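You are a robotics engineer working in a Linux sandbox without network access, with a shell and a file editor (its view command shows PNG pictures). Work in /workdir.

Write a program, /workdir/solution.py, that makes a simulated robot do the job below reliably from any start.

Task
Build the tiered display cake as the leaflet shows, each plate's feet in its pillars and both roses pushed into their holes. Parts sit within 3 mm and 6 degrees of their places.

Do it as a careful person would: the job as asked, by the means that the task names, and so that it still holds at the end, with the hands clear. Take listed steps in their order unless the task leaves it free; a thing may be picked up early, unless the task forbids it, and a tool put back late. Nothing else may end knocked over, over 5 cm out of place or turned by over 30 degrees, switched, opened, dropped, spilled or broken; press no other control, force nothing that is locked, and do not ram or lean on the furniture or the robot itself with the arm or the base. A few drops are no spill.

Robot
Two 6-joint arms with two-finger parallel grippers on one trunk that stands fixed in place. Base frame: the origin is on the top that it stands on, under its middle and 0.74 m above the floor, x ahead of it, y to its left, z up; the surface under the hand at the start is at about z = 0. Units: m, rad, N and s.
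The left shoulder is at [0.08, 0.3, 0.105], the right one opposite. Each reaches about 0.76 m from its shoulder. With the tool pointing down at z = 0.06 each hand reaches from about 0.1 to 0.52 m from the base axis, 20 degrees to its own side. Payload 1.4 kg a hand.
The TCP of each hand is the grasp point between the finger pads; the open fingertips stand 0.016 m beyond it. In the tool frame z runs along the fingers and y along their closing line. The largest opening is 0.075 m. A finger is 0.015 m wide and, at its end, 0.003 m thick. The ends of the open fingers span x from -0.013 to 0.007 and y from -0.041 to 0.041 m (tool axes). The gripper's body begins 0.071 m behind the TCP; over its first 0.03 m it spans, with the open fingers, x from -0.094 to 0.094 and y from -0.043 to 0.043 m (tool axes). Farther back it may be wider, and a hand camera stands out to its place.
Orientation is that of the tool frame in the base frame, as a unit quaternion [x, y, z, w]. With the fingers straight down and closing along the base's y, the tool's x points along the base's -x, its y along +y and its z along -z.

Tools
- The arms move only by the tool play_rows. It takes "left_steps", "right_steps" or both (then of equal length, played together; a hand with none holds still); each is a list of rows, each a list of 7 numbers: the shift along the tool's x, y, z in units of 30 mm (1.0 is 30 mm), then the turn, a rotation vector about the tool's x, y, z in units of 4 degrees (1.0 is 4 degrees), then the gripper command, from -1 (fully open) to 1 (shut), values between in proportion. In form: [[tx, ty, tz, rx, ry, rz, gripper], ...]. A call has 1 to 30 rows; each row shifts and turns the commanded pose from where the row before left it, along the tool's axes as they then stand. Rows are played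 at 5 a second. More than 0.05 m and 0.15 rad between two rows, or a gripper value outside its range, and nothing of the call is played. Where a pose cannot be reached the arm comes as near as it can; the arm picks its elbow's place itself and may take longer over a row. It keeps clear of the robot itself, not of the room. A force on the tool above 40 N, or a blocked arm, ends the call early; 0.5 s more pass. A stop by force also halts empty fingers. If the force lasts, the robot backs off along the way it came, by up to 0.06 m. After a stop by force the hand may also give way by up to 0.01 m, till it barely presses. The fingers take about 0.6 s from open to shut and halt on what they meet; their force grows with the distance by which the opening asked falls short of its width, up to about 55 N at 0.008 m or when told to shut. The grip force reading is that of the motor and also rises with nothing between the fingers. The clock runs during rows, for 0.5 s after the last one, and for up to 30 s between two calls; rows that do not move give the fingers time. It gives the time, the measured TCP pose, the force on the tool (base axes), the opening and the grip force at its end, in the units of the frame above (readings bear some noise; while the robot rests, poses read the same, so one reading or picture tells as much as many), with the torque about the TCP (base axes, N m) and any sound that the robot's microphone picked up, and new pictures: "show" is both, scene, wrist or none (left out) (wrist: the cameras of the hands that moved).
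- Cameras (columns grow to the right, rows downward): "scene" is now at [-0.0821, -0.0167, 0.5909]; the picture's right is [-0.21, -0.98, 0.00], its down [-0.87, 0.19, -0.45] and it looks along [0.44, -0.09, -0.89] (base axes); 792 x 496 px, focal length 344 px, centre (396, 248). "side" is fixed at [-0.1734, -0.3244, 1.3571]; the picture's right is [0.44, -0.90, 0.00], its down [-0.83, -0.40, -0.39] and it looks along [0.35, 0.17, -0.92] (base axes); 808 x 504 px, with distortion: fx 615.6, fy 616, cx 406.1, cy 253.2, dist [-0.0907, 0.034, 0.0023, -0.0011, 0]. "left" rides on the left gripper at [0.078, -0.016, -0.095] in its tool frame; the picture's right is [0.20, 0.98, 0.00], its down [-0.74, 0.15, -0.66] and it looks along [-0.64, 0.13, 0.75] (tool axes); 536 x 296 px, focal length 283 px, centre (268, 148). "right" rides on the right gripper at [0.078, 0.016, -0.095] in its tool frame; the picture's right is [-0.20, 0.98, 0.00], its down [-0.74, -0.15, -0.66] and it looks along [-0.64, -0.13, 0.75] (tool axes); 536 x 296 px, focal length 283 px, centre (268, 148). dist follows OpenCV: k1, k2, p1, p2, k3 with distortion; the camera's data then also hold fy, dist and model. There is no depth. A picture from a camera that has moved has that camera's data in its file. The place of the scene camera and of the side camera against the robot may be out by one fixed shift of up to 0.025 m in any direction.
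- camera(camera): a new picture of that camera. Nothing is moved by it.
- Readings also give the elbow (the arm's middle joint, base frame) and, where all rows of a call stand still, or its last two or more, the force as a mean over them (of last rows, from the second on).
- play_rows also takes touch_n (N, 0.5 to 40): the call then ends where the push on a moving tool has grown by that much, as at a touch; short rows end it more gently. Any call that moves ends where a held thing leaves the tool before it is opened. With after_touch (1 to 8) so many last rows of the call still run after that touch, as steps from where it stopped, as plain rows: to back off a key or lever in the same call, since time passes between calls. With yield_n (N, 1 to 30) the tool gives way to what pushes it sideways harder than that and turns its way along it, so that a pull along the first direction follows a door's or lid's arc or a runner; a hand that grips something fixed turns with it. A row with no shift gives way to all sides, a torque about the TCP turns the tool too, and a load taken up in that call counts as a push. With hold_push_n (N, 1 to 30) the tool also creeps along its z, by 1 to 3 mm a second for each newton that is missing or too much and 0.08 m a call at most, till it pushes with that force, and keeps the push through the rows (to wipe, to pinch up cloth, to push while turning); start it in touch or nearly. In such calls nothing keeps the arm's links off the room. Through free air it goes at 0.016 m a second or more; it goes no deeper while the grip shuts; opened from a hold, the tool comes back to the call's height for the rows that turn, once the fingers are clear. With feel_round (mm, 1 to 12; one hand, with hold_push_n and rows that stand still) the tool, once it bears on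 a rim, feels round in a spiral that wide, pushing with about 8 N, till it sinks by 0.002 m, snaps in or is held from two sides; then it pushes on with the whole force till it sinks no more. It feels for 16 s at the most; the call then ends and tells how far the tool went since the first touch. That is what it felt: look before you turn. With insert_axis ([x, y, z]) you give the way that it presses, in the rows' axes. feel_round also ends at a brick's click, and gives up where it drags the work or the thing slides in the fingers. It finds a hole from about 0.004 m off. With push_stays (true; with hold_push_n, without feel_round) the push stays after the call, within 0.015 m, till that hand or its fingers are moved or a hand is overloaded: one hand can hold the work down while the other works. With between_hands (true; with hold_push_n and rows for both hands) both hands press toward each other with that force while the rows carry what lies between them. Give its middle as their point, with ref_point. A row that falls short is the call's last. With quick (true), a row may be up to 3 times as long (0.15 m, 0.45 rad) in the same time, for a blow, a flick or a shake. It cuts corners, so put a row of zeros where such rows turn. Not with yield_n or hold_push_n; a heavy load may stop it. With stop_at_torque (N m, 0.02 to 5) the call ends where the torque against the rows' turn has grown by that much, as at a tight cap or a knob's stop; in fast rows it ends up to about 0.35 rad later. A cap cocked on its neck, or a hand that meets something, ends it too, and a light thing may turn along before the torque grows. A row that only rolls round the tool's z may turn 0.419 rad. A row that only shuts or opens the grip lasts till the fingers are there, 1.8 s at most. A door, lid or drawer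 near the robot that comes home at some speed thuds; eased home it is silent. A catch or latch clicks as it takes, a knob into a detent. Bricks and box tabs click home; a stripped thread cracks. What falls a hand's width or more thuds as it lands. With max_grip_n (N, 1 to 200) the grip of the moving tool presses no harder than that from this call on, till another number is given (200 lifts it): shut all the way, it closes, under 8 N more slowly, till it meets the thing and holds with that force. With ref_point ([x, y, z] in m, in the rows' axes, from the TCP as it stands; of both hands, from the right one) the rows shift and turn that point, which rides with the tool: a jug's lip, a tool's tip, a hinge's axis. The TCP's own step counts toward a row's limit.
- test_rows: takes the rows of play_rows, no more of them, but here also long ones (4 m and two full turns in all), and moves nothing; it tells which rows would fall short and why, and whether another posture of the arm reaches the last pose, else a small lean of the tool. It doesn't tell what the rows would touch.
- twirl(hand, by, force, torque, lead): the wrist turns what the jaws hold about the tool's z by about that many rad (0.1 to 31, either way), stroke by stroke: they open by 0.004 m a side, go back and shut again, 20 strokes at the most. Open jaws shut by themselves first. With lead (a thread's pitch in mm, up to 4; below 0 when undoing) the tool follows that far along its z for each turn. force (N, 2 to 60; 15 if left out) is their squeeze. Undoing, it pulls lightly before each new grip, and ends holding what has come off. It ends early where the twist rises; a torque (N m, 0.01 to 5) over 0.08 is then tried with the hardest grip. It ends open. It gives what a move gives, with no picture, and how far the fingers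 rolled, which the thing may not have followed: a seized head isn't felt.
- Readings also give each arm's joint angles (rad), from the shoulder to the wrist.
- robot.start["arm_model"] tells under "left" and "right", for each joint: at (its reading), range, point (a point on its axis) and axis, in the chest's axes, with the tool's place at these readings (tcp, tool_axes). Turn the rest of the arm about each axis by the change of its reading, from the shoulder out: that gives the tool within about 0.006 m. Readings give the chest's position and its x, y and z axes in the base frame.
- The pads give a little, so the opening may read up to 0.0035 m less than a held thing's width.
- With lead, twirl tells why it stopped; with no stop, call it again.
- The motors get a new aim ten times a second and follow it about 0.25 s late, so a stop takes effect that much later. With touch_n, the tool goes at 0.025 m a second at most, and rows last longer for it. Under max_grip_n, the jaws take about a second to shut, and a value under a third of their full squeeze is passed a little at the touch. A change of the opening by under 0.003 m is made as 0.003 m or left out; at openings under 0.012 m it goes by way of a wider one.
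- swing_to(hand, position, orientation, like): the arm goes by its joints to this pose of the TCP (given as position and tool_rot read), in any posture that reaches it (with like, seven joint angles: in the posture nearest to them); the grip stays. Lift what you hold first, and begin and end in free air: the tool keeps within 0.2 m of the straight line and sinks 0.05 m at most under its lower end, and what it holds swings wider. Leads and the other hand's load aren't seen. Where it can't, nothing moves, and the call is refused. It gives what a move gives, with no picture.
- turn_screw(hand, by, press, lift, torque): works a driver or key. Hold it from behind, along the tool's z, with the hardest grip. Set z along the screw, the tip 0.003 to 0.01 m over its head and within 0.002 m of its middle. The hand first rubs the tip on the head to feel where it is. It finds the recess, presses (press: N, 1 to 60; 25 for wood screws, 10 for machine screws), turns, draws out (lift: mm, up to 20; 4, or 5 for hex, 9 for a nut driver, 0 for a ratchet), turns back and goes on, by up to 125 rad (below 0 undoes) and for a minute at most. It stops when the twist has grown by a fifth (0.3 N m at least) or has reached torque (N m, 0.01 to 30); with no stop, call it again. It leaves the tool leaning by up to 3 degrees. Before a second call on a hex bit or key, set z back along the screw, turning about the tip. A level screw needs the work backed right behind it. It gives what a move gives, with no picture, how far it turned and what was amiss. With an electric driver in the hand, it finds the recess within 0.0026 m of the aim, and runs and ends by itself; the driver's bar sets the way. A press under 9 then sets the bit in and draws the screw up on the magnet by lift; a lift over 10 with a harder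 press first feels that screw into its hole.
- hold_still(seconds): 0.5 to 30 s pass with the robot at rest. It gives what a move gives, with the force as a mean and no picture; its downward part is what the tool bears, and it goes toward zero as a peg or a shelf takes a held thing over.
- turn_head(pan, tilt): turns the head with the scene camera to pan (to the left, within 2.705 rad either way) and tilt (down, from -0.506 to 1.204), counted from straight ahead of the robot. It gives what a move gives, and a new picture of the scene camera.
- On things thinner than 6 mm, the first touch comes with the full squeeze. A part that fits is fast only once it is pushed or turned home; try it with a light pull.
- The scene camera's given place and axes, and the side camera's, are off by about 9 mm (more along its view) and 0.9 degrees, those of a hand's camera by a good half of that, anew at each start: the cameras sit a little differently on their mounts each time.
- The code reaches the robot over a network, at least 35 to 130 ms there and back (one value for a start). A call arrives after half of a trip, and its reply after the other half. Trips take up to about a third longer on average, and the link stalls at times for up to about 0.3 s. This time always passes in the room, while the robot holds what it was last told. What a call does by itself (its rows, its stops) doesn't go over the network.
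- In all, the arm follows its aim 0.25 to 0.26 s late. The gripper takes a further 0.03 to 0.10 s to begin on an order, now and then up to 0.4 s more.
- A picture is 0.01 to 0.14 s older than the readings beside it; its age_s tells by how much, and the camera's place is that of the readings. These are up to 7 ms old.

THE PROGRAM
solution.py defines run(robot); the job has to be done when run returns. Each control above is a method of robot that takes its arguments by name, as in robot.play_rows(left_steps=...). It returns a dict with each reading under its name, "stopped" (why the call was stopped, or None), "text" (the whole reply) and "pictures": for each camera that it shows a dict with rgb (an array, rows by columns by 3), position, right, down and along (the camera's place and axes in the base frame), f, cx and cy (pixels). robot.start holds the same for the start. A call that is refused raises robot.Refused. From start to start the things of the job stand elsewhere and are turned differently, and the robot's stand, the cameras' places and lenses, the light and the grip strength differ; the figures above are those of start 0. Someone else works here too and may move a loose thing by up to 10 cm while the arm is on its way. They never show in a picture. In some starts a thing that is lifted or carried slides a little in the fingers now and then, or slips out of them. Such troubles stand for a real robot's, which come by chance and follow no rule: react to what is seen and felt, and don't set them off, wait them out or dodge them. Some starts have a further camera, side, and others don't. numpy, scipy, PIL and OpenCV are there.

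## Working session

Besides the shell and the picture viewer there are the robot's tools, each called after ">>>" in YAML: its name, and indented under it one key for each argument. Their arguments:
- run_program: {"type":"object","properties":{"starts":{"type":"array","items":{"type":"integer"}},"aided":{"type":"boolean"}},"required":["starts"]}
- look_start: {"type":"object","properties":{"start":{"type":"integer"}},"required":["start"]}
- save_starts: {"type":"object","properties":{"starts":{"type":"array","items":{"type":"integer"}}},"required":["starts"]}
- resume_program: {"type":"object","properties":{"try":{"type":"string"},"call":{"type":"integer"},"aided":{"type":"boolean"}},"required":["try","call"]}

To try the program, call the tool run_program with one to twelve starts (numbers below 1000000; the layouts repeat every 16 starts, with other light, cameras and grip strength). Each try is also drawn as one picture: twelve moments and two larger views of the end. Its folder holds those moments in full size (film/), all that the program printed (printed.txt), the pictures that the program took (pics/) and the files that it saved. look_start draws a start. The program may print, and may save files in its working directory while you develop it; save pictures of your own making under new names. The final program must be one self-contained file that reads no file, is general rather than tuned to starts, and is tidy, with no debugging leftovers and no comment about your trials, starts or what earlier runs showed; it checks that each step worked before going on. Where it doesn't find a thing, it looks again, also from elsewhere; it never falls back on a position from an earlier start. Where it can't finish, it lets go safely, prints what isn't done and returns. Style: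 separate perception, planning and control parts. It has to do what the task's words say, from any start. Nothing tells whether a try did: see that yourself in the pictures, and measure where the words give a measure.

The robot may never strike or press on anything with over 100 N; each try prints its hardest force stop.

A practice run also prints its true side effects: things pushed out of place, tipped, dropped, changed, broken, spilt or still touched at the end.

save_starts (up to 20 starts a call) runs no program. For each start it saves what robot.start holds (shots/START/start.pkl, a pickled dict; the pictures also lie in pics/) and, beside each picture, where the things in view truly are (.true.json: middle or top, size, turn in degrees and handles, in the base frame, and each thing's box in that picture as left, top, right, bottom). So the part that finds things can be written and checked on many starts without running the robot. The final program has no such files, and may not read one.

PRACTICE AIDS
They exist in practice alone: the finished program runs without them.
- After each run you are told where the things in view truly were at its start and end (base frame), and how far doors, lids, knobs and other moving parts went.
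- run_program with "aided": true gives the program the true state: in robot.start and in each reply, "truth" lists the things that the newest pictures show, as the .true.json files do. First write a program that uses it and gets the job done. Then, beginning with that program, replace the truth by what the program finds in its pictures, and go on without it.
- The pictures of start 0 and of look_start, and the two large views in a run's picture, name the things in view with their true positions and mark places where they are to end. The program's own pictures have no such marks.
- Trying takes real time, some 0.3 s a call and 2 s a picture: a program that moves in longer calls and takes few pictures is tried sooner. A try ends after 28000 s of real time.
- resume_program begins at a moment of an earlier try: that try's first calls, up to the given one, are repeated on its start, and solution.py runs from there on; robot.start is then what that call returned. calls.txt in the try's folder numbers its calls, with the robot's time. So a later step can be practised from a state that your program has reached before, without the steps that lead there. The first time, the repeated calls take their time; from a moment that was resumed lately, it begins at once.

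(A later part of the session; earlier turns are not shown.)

View /tmp/z.png

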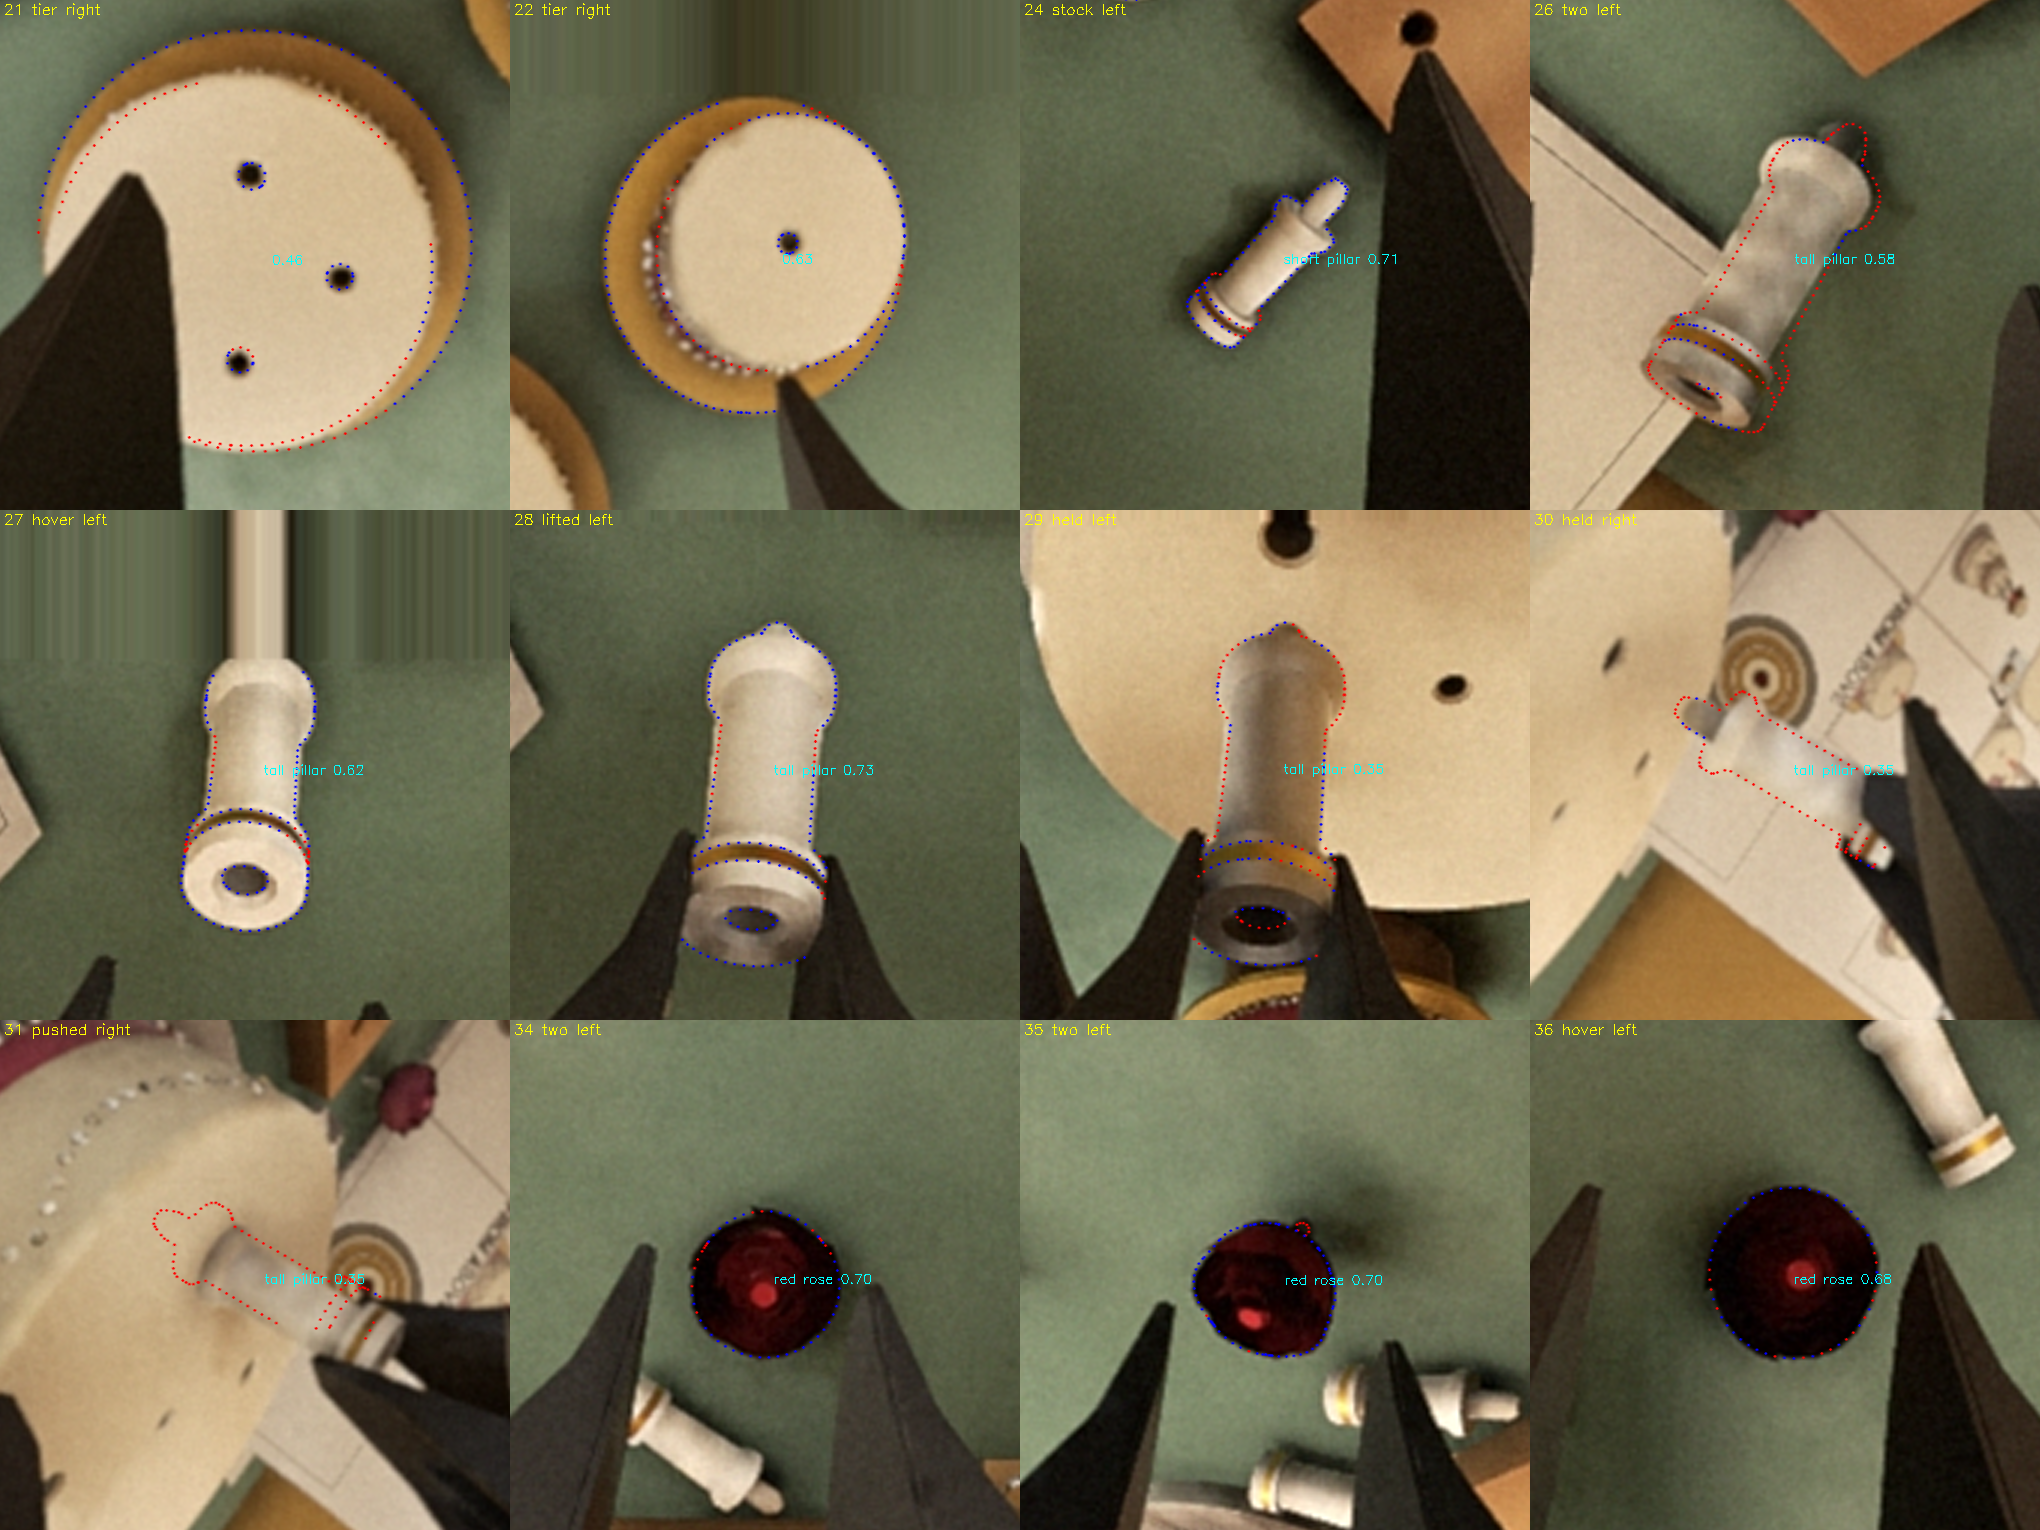

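```bash
cd /workdir && ls -la . src dev runs && wc -l src/* dev/*.py && cat src/a_geometry.py src/b_shapes.py
```

```text
.:
total 104
drwxr-xr-x  8 agent agent  4096 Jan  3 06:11 .
drwxr-xr-x 22 root  root   4096 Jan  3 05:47 ..
drwxr-xr-x  2 agent agent  4096 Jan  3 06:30 dev
drwxr-xr-x  2 agent agent  4096 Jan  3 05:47 pics
drwxr-xr-x 11 agent agent  4096 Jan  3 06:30 runs
drwxr-xr-x 18 agent agent  4096 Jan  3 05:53 shots
-rw-r--r--  1 agent agent 69807 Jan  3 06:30 solution.py
drwxr-xr-x  2 agent agent  4096 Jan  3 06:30 src
drwxr-xr-x  3 agent agent  4096 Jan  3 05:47 start0

dev:
total 88
drwxr-xr-x 2 agent agent 4096 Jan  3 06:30 .
drwxr-xr-x 8 agent agent 4096 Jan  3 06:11 ..
-rw-r--r-- 1 agent agent 4228 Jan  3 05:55 base.py
-rw-r--r-- 1 agent agent  634 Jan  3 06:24 build.py
-rw-r--r-- 1 agent agent 3773 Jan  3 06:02 cal1.py
-rw-r--r-- 1 agent agent 1920 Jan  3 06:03 cal2.py
-rw-r--r-- 1 agent agent 1708 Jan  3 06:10 cal3.py
-rw-r--r-- 1 agent agent 2423 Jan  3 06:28 dbg.py
-rw-r--r-- 1 agent agent  368 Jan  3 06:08 dry.py
-rw-r--r-- 1 agent agent  936 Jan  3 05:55 kin.py
-rw-r--r-- 1 agent agent 5170 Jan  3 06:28 lib.py
-rw-r--r-- 1 agent agent  667 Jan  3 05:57 mont.py
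-rw-r--r-- 1 agent agent 1060 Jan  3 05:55 p1.py
-rw-r--r-- 1 agent agent 1403 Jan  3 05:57 p2.py
-rw-r--r-- 1 agent agent 1341 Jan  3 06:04 p3.py
-rw-r--r-- 1 agent agent 1686 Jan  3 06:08 p4.py
-rw-r--r-- 1 agent agent  554 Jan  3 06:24 show.py
-rw-r--r-- 1 agent agent 1024 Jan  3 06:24 x1.py
-rw-r--r-- 1 agent agent 4133 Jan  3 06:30 x2.py

runs:
total 44
drwxr-xr-x 11 agent agent 4096 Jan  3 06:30 .
drwxr-xr-x  8 agent agent 4096 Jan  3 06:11 ..
drwxr-xr-x  3 agent agent 4096 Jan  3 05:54 002_start1
drwxr-xr-x  4 agent agent 4096 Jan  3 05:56 003_start0
drwxr-xr-x  4 agent agent 4096 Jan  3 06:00 004_start10
drwxr-xr-x  4 agent agent 4096 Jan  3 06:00 004_start11
drwxr-xr-x  4 agent agent 4096 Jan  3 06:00 004_start7
drwxr-xr-x  4 agent agent 4096 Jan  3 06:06 005_start7
drwxr-xr-x  4 agent agent 4096 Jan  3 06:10 006_start7
drwxr-xr-x  4 agent agent 4096 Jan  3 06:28 007_start10
drwxr-xr-x  4 agent agent 4096 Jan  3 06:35 008_start10

src:
total 84
drwxr-xr-x 2 agent agent  4096 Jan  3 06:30 .
drwxr-xr-x 8 agent agent  4096 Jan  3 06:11 ..
-rw-r--r-- 1 agent agent  9326 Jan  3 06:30 a_geometry.py
-rw-r--r-- 1 agent agent 10110 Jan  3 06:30 b_shapes.py
-rw-r--r-- 1 agent agent 11689 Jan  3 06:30 c_view.py
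-rw-r--r-- 1 agent agent  5188 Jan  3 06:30 d_find.py
-rw-r--r-- 1 agent agent  3174 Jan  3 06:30 e_calibrate.py
-rw-r--r-- 1 agent agent  6443 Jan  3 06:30 f_space.py
-rw-r--r-- 1 agent agent  3666 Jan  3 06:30 g_plan.py
-rw-r--r-- 1 agent agent  6451 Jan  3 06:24 h_control.py
-rw-r--r-- 1 agent agent  6995 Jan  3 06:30 i_scene.py
  214 src/a_geometry.py
  195 src/b_shapes.py
  221 src/c_view.py
   98 src/d_find.py
   57 src/e_calibrate.py
  125 src/f_space.py
   89 src/g_plan.py
  149 src/h_control.py
  132 src/i_scene.py
   80 dev/base.py
   14 dev/build.py
   65 dev/cal1.py
   29 dev/cal2.py
   29 dev/cal3.py
   36 dev/dbg.py
    9 dev/dry.py
   19 dev/kin.py
   81 dev/lib.py
   12 dev/mont.py
   22 dev/p1.py
   30 dev/p2.py
   22 dev/p3.py
   28 dev/p4.py
    7 dev/show.py
   22 dev/x1.py
   59 dev/x2.py
 1844 total
"""Builds the tiered display cake with a two-armed robot.

The file has five parts: geometry (the robot's and the parts' shapes), perception,
planning, control, and the job itself, which follows the leaflet's steps.
"""
from copy import copy
from dataclasses import dataclass, field, replace
from functools import cached_property

import cv2
import numpy as np
from scipy import ndimage
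from scipy.optimize import least_squares
from scipy.spatial.transform import Rotation

# ======================================================================================
# Geometry
# ======================================================================================

DEG = np.pi / 180
MM = 1e-3
UP = np.array([0.0, 0.0, 1.0])
HANDS = ("left", "right")


def norm(v):
    return np.linalg.norm(v, axis=-1)


def unit(v):
    v = np.asarray(v, float)
    return v / np.maximum(norm(v), 1e-12)[..., None]


def wrap(angle, period=2 * np.pi):
    return (angle + period / 2) % period - period / 2


def rot(vector):
    return cv2.Rodrigues(np.asarray(vector, float))[0]


def rotvec(matrix):
    return Rotation.from_matrix(matrix).as_rotvec()


def turn(axis, angle):
    """Rotation matrices about a coordinate axis (0, 1 or 2) for any array of angles."""
    angle = np.asarray(angle, float)
    i, j = (axis + 1) % 3, (axis + 2) % 3
    out = np.zeros(angle.shape + (3, 3))
    out[..., axis, axis] = 1
    out[..., i, i] = out[..., j, j] = np.cos(angle)
    out[..., j, i] = np.sin(angle)
    out[..., i, j] = -np.sin(angle)
    return out


def pose(rotation=np.eye(3), position=(0.0, 0.0, 0.0)):
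    rotation, position = np.asarray(rotation, float), np.asarray(position, float)
    out = np.zeros(np.broadcast_shapes(rotation.shape[:-2], position.shape[:-1]) + (4, 4))
    out[..., :3, :3], out[..., :3, 3], out[..., 3, 3] = rotation, position, 1
    return out


def shift(vector):
    return pose(position=vector)


def inverse(frame):
    back = np.swapaxes(frame[..., :3, :3], -1, -2)
    return pose(back, -(back @ frame[..., :3, 3:])[..., 0])


def apply(frame, points):
    return points @ np.swapaxes(frame[..., :3, :3], -1, -2) + frame[..., None, :3, 3]


def nudge(frame, step):
    """The frame shifted and turned about its own origin by a 6-vector in outer axes."""
    return pose(rot(step[3:6]) @ frame[:3, :3], frame[:3, 3] + step[:3])


def gap(start, goal):
    """The 6-vector that nudges one frame onto another."""
    turned = rotvec(goal[..., :3, :3] @ np.swapaxes(start[..., :3, :3], -1, -2))
    return np.concatenate([goal[..., :3, 3] - start[..., :3, 3], turned], -1)


def axis_frame(axis, origin):
    """A frame whose z is the axis and whose y is level."""
    axis = unit(axis)
    azimuth, tilt = np.arctan2(axis[..., 1], axis[..., 0]), np.arccos(np.clip(axis[..., 2], -1, 1))
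    return pose(turn(2, azimuth) @ turn(1, tilt), origin)


def ring(radius, height, angles):
    return np.stack(np.broadcast_arrays(radius * np.cos(angles), radius * np.sin(angles), height), -1)


def grid(*axes):
    """Every combination of the given values, as one flat array for each axis."""
    return [a.ravel() for a in np.meshgrid(*axes, indexing="ij")]


class ArmModel:
    """Kinematics and bulk of one arm, with the corrections that calibration finds."""

    LOW = np.array([-2.58, -1.535, 0.035, -1.535, -1.535, -2.059])
    HIGH = np.array([2.58, 2.059, 3.054, 1.535, 1.535, 2.059])
    SHOULDER = np.array([0.02, 0.0, 0.0])
    UPPER = np.array([0.0, 0.0, 0.264])
    FORE = np.array([0.245, 0.0, 0.06])
    LINK = np.array([0.074, 0.0, 0.0])
    TOOL = pose([[0, 0, 1], [0, 1, 0], [-1, 0, 0]], [0.1663, 0.0, -0.044])
    # Spheres (x, z, radius in mm) that fill one finger, in tool axes.
    FINGER = MM * np.array(
        [(-2, 14.5, 1.5), (3, 14.5, 1.5), (-7, 8, 1.7), (0, 9, 1.7), (6, 9, 1.7), (-14, 0, 2.5), (-5, 0, 2.5), (5, 0, 2.5)]
        + [(x, -12, 3) for x in (-24, -10, 4)] + [(x, -24, 4.5) for x in (-34, -22, -10, 3)]
        + [(x, -38, 7) for x in (-46, -30, -15, 0)] + [(x, -59, 11) for x in (-84, -64, -44, -23, -2)])

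    def __init__(self, hand):
        self.side = 1 if hand == "left" else -1
        self.nominal_base = shift([0.06, 0.3 * self.side, 0.105])
        self.base = self.nominal_base
        self.offsets = np.zeros(6)
        self.mount = np.eye(4)
        lens_y = -17 * self.side
        body = [(x, y, -79, 13) for x in (-81, -56, -31, -6) for y in (-29, 0, 29)]
        body += [(-44, 0, z, 31) for z in (-115, -140, -165, -190)]
        body += [(x, lens_y * (x + 44) / 130, -122, 8) for x in (-5, 12, 29, 46, 63)]
        body += [(87, lens_y + y, -108, 18) for y in (-11, 11)]
        links = [[(0, 0, -70, 48), (10, 0, -10, 55)],
                 [(0, 0, z, 42) for z in (55, 100, 145, 190)] + [(0, 0, 255, 54)],
                 [(25, 0, 45, 48)] + [(x, 0, 60, 35) for x in (80, 120, 160, 200)] + [(245, 0, 60, 42)],
                 [(35, 0, 15, 36), (74, 0, 66, 41)], body]
        self.links = [MM * np.array(spheres, float) for spheres in links]
        self.radii = np.concatenate([s[:, 3] for s in self.links] + [self.FINGER[:, 2]] * 2)
        self.group = np.repeat(np.arange(6), [len(s) for s in self.links] + [2 * len(self.FINGER)])
        self.round = (self.group < 5) & ~np.isclose(self.radii, 13 * MM)

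    def joints(self, angles):
        """The six joint angles in this model's convention, from the seven that are read."""
        s = -self.side
        return np.array([s * angles[0], angles[1], angles[3], angles[4],
                         -s * (angles[5] - np.pi / 2), s * angles[6]])

    def frames(self, q, nominal=False):
        q = np.asarray(q) + (0 if nominal else self.offsets)
        waist = (self.nominal_base if nominal else self.base) @ pose(turn(2, q[..., 0]))
        upper = waist @ pose(turn(1, q[..., 1]), self.SHOULDER)
        fore = upper @ pose(turn(1, q[..., 2] - np.pi / 2), self.UPPER)
        link = fore @ pose(turn(1, q[..., 3]), self.FORE)
        tool = link @ pose(turn(2, q[..., 4]) @ turn(0, q[..., 5]), self.LINK) @ self.TOOL
        return waist, upper, fore, link, tool

    def tool(self, q, nominal=False):
        return self.frames(q, nominal)[-1]

    def solve(self, tool, nominal=False):
        """Joint readings that put the tool at the given poses; NaN where out of reach."""
        wrist = inverse(self.nominal_base if nominal else self.base) @ tool @ inverse(self.TOOL)
        x, y, z = np.moveaxis(wrist[..., :3, 3], -1, 0)
        waist = np.arctan2(y, x)
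        rest = turn(2, -waist) @ wrist[..., :3, :3]
        yaw = np.arcsin(np.clip(rest[..., 1, 0], -1, 1))
        pitch = np.arctan2(-rest[..., 2, 0], rest[..., 0, 0])
        rest = turn(2, -yaw) @ turn(1, -pitch) @ rest
        roll = np.arctan2(rest[..., 2, 1], rest[..., 1, 1])
        out = np.hypot(x, y) - self.SHOULDER[0] - self.LINK[0] * np.cos(pitch)
        high = z + self.LINK[0] * np.sin(pitch)
        a, b = norm(self.UPPER), norm(self.FORE)
        cosine = (out ** 2 + high ** 2 - a * a - b * b) / (2 * a * b)
        bend = np.arccos(np.where(np.abs(cosine) < 1, cosine, np.nan))
        shoulder = np.arctan2(out, high) - np.arctan2(b * np.sin(bend), a + b * np.cos(bend))
        elbow = bend + np.arctan2(self.FORE[2], self.FORE[0])
        q = np.stack([waist, shoulder, elbow, wrap(pitch - shoulder - elbow + np.pi / 2), yaw, roll], -1)
        return q - (0 if nominal else self.offsets)

    def slack(self, q):
        """How far (rad) the joints are from their limits and from a stretched elbow."""
        room = np.minimum(np.minimum(q - self.LOW, self.HIGH - q).min(-1), q[..., 2] - 0.5)
        return np.nan_to_num(room, nan=-1.0)

    def torques(self, q, point, force):
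        """The joint torques with which the tool exerts a force at a point."""
        waist, upper, fore, link, tool = self.frames(q)
        wrist = tool @ inverse(self.TOOL)
        joints = zip((waist, upper, fore, link, link @ shift(self.LINK), wrist), (2, 1, 1, 1, 2, 0))
        return np.stack([(np.cross(point - frame[..., :3, 3], force) * frame[..., :3, axis]).sum(-1)
                         for frame, axis in joints], -1)

    def fingertips(self, width):
        """The corners of the fingers that the hand's camera sees as their ends."""
        return np.array([(7.4 * MM, s * (width / 2 + 0.9 * MM) - 0.4 * MM * self.side, 11.3 * MM) for s in (1, -1)])

    def finger_centres(self, width):
        x, z, radius = self.FINGER.T
        return np.concatenate([np.c_[x, s * (width / 2 + radius), z] for s in (1, -1)])

    @staticmethod
    def hand_solids(width):
        """Both fingers and the gripper's body as planes (n, d), inside where n.p < d."""
        half = width / 2
        fingers = [[(0, -s, 0, -half - 0.0008), (1, 0, 0, 0.008), (0, 0, 1, 0.0155), (0, 0, -1, 0.07),
                    (-1, 0, 0.9, 0.02), (0, s, 0.3, half + 0.008)] for s in (1, -1)]
        body = [(1, 0, 0, 0.012), (-1, 0, 0, 0.096), (0, 1, 0, 0.045), (0, -1, 0, 0.045),
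                (0, 0, 1, -0.062), (0, 0, -1, 0.094)]
        return np.array(fingers + [body])

    def spheres(self, q, width):
        frames = self.frames(q)
        parts = [apply(frame, link[:, :3]) for frame, link in zip(frames, self.links)]
        return np.concatenate(parts + [apply(frames[-1], self.finger_centres(width))], -2)


# What a surface looks like. OPEN is whatever lies behind a thing, VAGUE has no one colour.
OPEN, WHITE, CREAM, GOLD, RIBBON, PETAL, LEAF, DARK, WOOD, MARBLE, VAGUE = range(11)


class Shape:
    """What a rigid body offers: cast (rays), lines (candidate edges) and distance (to points)."""

    def edges(self, eye, spacing):
        """Points where the material changes as seen from the eye, the direction across
        each edge, and the materials before and beyond it."""
        points, tangents = self.lines(eye, spacing)
        across = unit(np.cross(points - eye, tangents))
        before, beyond = (self.cast(eye, unit(points + side * 6e-5 * across - eye))[1] for side in (-1, 1))
        flip = before == OPEN
        across[flip], before[flip], beyond[flip] = -across[flip], beyond[flip], OPEN
        keep = (before != beyond) & (before != VAGUE) & (beyond != VAGUE) & ((before != LEAF) | (beyond != OPEN))
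        return points[keep], across[keep], before[keep], beyond[keep]


class Board(Shape):
    """A box that stands on its frame's origin; sizes in mm."""

    def __init__(self, size, material):
        self.half, self.material = MM * np.array(size) / 2, material
        self.middle, self.top, self.reach = UP * self.half, 2 * self.half[2], norm(self.half)

    def cast(self, eye, rays):
        near_side = (self.middle - np.sign(rays) * self.half - eye) / (rays + 1e-12)
        far_side = (self.middle + np.sign(rays) * self.half - eye) / (rays + 1e-12)
        hit = (near_side.max(1) < far_side.min(1)) & (near_side.max(1) > 0)
        return np.where(hit, near_side.max(1), np.inf), np.where(hit, self.material, OPEN)

    def lines(self, eye, spacing):
        points, tangents = [], []
        for axis, half in enumerate(self.half):
            steps = np.linspace(-1, 1, 2 + int(min(2 * half / spacing, 40)))[1:-1]
            points.append(np.roll(np.c_[tuple(grid(steps, [-1, 1], [-1, 1]))], axis, 1))
            tangents.append(np.tile(np.eye(3)[axis], (len(points[-1]), 1)))
        return np.concatenate(points) * self.half + self.middle, np.concatenate(tangents)

    def distance(self, points):
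        return box_distance(np.abs(points - self.middle) - self.half)


class Turned(Shape):
    """A solid of revolution, with holes let into its top and feet set under it.

    A profile lists (radius, height, material of the stretch up to here) in mm, from the
    bottom upward. Height 0 is the face that the part rests on once it is seated.
    """

    def __init__(self, profile, holes=(), feet=()):
        self.profile = MM * np.array(profile, float)[:, :2]
        self.radius, self.top = self.profile.max(0)
        self.material = profile[int(np.argmax(self.profile[:, 1]))][2]
        self.holes = np.array([(x * MM, y * MM, self.top) for x, y, _ in holes]).reshape(-1, 3)
        self.feet = np.array([(x * MM, y * MM, 0.0) for x, y in feet]).reshape(-1, 3)
        self.mouths = np.array([(bore + 1.5) * MM for _, _, bore in holes])
        turned = [(np.zeros(3), profile)]
        turned += [(at, [(bore + 1.5, 0, CREAM), (bore, -1.5, CREAM), (bore, -14, DARK), (0, -14, DARK)])
                   for at, (_, _, bore) in zip(self.holes, holes)]
        turned += [(at, [(0, -10, GOLD), (2.3, -10, GOLD), (3.7, -7, GOLD), (3.7, 0, GOLD)]) for at in self.feet]
        cones = np.array([(*(at + UP * z0 * MM), r0 * MM, (r1 - r0) * MM, (z1 - z0 or 0.02) * MM, material, n)
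                          for n, (at, points) in enumerate(turned)
                          for (r0, z0, _), (r1, z1, material) in zip(points, points[1:])])
        self.origins, (self.start, self.flare, self.rise) = cones[:, :3], cones[:, 3:6].T
        self.materials, self.pierced = cones[:, 6].astype(int), cones[:, 7] == 0
        self.bottom = self.origins[:, 2].min()
        self.middle = UP * (self.top + self.bottom) / 2
        self.reach = np.hypot(self.radius, (self.top - self.bottom) / 2)

    def cast(self, eye, rays):
        origin, slope = eye - self.origins, self.flare / self.rise
        radius = self.start + slope * origin[:, 2]
        climb = rays[:, 2:] * slope
        a = (rays[:, :2] ** 2).sum(1, keepdims=True) - climb ** 2
        b = rays[:, :2] @ origin[:, :2].T - radius * climb
        root = b * b - a * ((origin[:, :2] ** 2).sum(1) - radius ** 2)
        distance = (-b - np.sign(self.rise) * np.sqrt(np.abs(root))) / (a + 1e-30)
        share = (origin[:, 2] + distance * rays[:, 2:]) / self.rise
        distance[(root < 0) | (share < -1e-3) | (share > 1 + 1e-3) | (distance < 0)] = np.inf
        if len(self.holes) and eye[2] > self.top:
            on_top = eye + rays * (self.top - eye[2]) / np.minimum(rays[:, 2:], -1e-9)
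            through = (norm(on_top[:, None] - self.holes) < 0.997 * self.mouths).any(1)
            distance[np.ix_(through, self.pierced)] = np.inf
        nearest = distance.min(1)
        return nearest, np.where(np.isfinite(nearest), self.materials[distance.argmin(1)], OPEN)

    def lines(self, eye, spacing):
        counts = np.where(self.start > 0, np.clip(2 * np.pi * self.start / spacing, 10, 110), 0).astype(int)
        cone = np.repeat(np.arange(len(counts)), counts)
        angle = 2 * np.pi * (np.arange(len(cone)) + 0.3) / counts[cone]
        points = [self.origins[cone] + ring(self.start[cone], 0, angle)]
        tangents = [ring(1, 0, angle + np.pi / 2)]
        origin = eye - self.origins
        cosine = (self.start + self.flare / self.rise * origin[:, 2]) / (norm(origin[:, :2]) + 1e-9)
        counts = np.where(np.abs(cosine) < 1, np.hypot(self.flare, self.rise) / spacing + 0.6, 0).astype(int)
        cone = np.repeat(np.arange(len(counts)), counts)
        share = (np.arange(len(cone)) % counts[cone] + 0.5) / counts[cone]
        for side in (1, -1):
            angle = np.arctan2(origin[cone, 1], origin[cone, 0]) + side * np.arccos(cosine[cone])
            along = ring(self.flare[cone], self.rise[cone], angle)
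            points.append(self.origins[cone] + ring(self.start[cone], 0, angle) + share[:, None] * along)
            tangents.append(along)
        return np.concatenate(points), np.concatenate(tangents)

    def distance(self, points):
        walls = self.rise > 1.2 * MM
        offset, half = points[..., None, :] - self.origins[walls], self.rise[walls] / 2
        radius = (self.start + self.flare / 2 + np.abs(self.flare) / 4)[walls]
        beyond = np.stack([norm(offset[..., :2]) - radius, np.abs(offset[..., 2] - half) - half], -1)
        return box_distance(beyond).min(-1)

    @cached_property
    def spheres(self):
        """Centres and radii of spheres that stand for the part while it is carried."""
        if self.radius < 0.03:
            heights = np.linspace(self.bottom + 2 * MM, self.top - 0.6 * self.radius, 8)
            centres = heights[:, None] * UP
            return centres, np.minimum(self.radius, 0.55 * (heights - self.bottom))
        angles, cake = np.arange(0, 360, 12) * DEG, self.profile[-2, 0] + 3 * MM
        layers = [(ring(self.radius - 2 * MM, 2 * MM, angles), 2.5 * MM), (self.feet - 6 * MM * UP, 4 * MM),
                  (ring(cake - 15 * MM, self.top - 16 * MM, angles[::3]), 19 * MM)]
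        return np.concatenate([c for c, _ in layers]), np.concatenate([np.full(len(c), r) for c, r in layers])


def box_distance(beyond):
    return norm(np.maximum(beyond, 0)) + np.minimum(beyond.max(-1), 0)


def square(half):
    return [(half, half), (-half, half), (-half, -half), (half, -half)]


def drum(radius, bottom, top):
    return Turned([(0, bottom, VAGUE), (radius, bottom, VAGUE), (radius, top, VAGUE), (0, top, VAGUE)])


def pillar_shape(collar, shaft, peg, height):
    return Turned([(0, -13, WHITE), (peg - 1.5, -13, WHITE), (peg, -9, WHITE), (peg, 0, WHITE), (collar, 0, WHITE),
                   (collar, 3, WHITE), (shaft, 6, WHITE), (shaft, height - 10, WHITE), (collar, height - 10, WHITE),
                   (collar, height - 7.5, WHITE), (collar, height - 4.5, GOLD), (collar, height, WHITE),
                   (5.5, height, WHITE), (4, height - 2.5, WHITE), (4, height - 11, DARK), (0, height - 11, DARK)])


def tier_shape(plate, plate_material, thick, cake, height, holes, feet=()):
    return Turned([(0, 0, plate_material), (plate, 0, plate_material), (plate, thick, plate_material),
                   (cake + 2.5, thick, plate_material), (cake + 2.5, thick + 3, VAGUE), (cake, thick + 5, VAGUE),
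                   (cake, thick + 17, RIBBON), (cake, height - 3, CREAM), (cake - 1, height - 1, CREAM),
                   (cake - 3, height, CREAM), (0, height, CREAM)], holes, feet)


TALL = pillar_shape(11, 8, 4, 50)
SHORT = pillar_shape(9, 6.8, 3.7, 40)
ROSE = Turned([(0, -12, WHITE), (1.5, -12, WHITE), (3, -8, WHITE), (3, 0, WHITE), (10, 0, LEAF), (12.5, 3, LEAF),
               (15.5, 8, PETAL), (16.5, 17, PETAL), (11, 22, PETAL), (4, 25, PETAL), (0, 25, PETAL)])
BOTTOM = tier_shape(115, MARBLE, 10, 95, 64, [(x, y, 4.7) for x, y in square(36.8)] + [(0, 0, 3.2)])
MIDDLE = tier_shape(78, GOLD, 4, 60, 45, [(x, y, 4.2) for x, y in square(21.2)], square(36.8))
TOP = tier_shape(55, GOLD, 4, 40, 39, [(0, 0, 3.2)], square(21.2))
STAND_HEIGHT = 45 * MM
STANDS = {MIDDLE: drum(60, -45, 0), TOP: drum(40, -45, 0)}
RACK = Board((106, 258, 20), WOOD)
LEAFLET, LEAFLET_LEAN = Board((3, 420, 292), WHITE), 25 * DEG


@dataclass(eq=False)
class Thing:
    """A body where it was last seen, and how plainly the pictures showed it there."""
    shape: Shape
    frame: np.ndarray
    name: str = ""
    score: float = 0.0
    covariance: np.ndarray = None

    @property
    def axis(self):
        return self.frame[:3, 2]

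    @property
    def centre(self):
        return self.at(self.shape.middle)

    def at(self, points):
        return points @ self.frame[:3, :3].T + self.frame[:3, 3]

    def local(self, points):
        return (points - self.frame[:3, 3]) @ self.frame[:3, :3]

    def moved(self, motion):
        return replace(self, frame=motion @ self.frame)

    def cast(self, eye, rays):
        return self.shape.cast(self.local(eye), rays @ self.frame[:3, :3])
```

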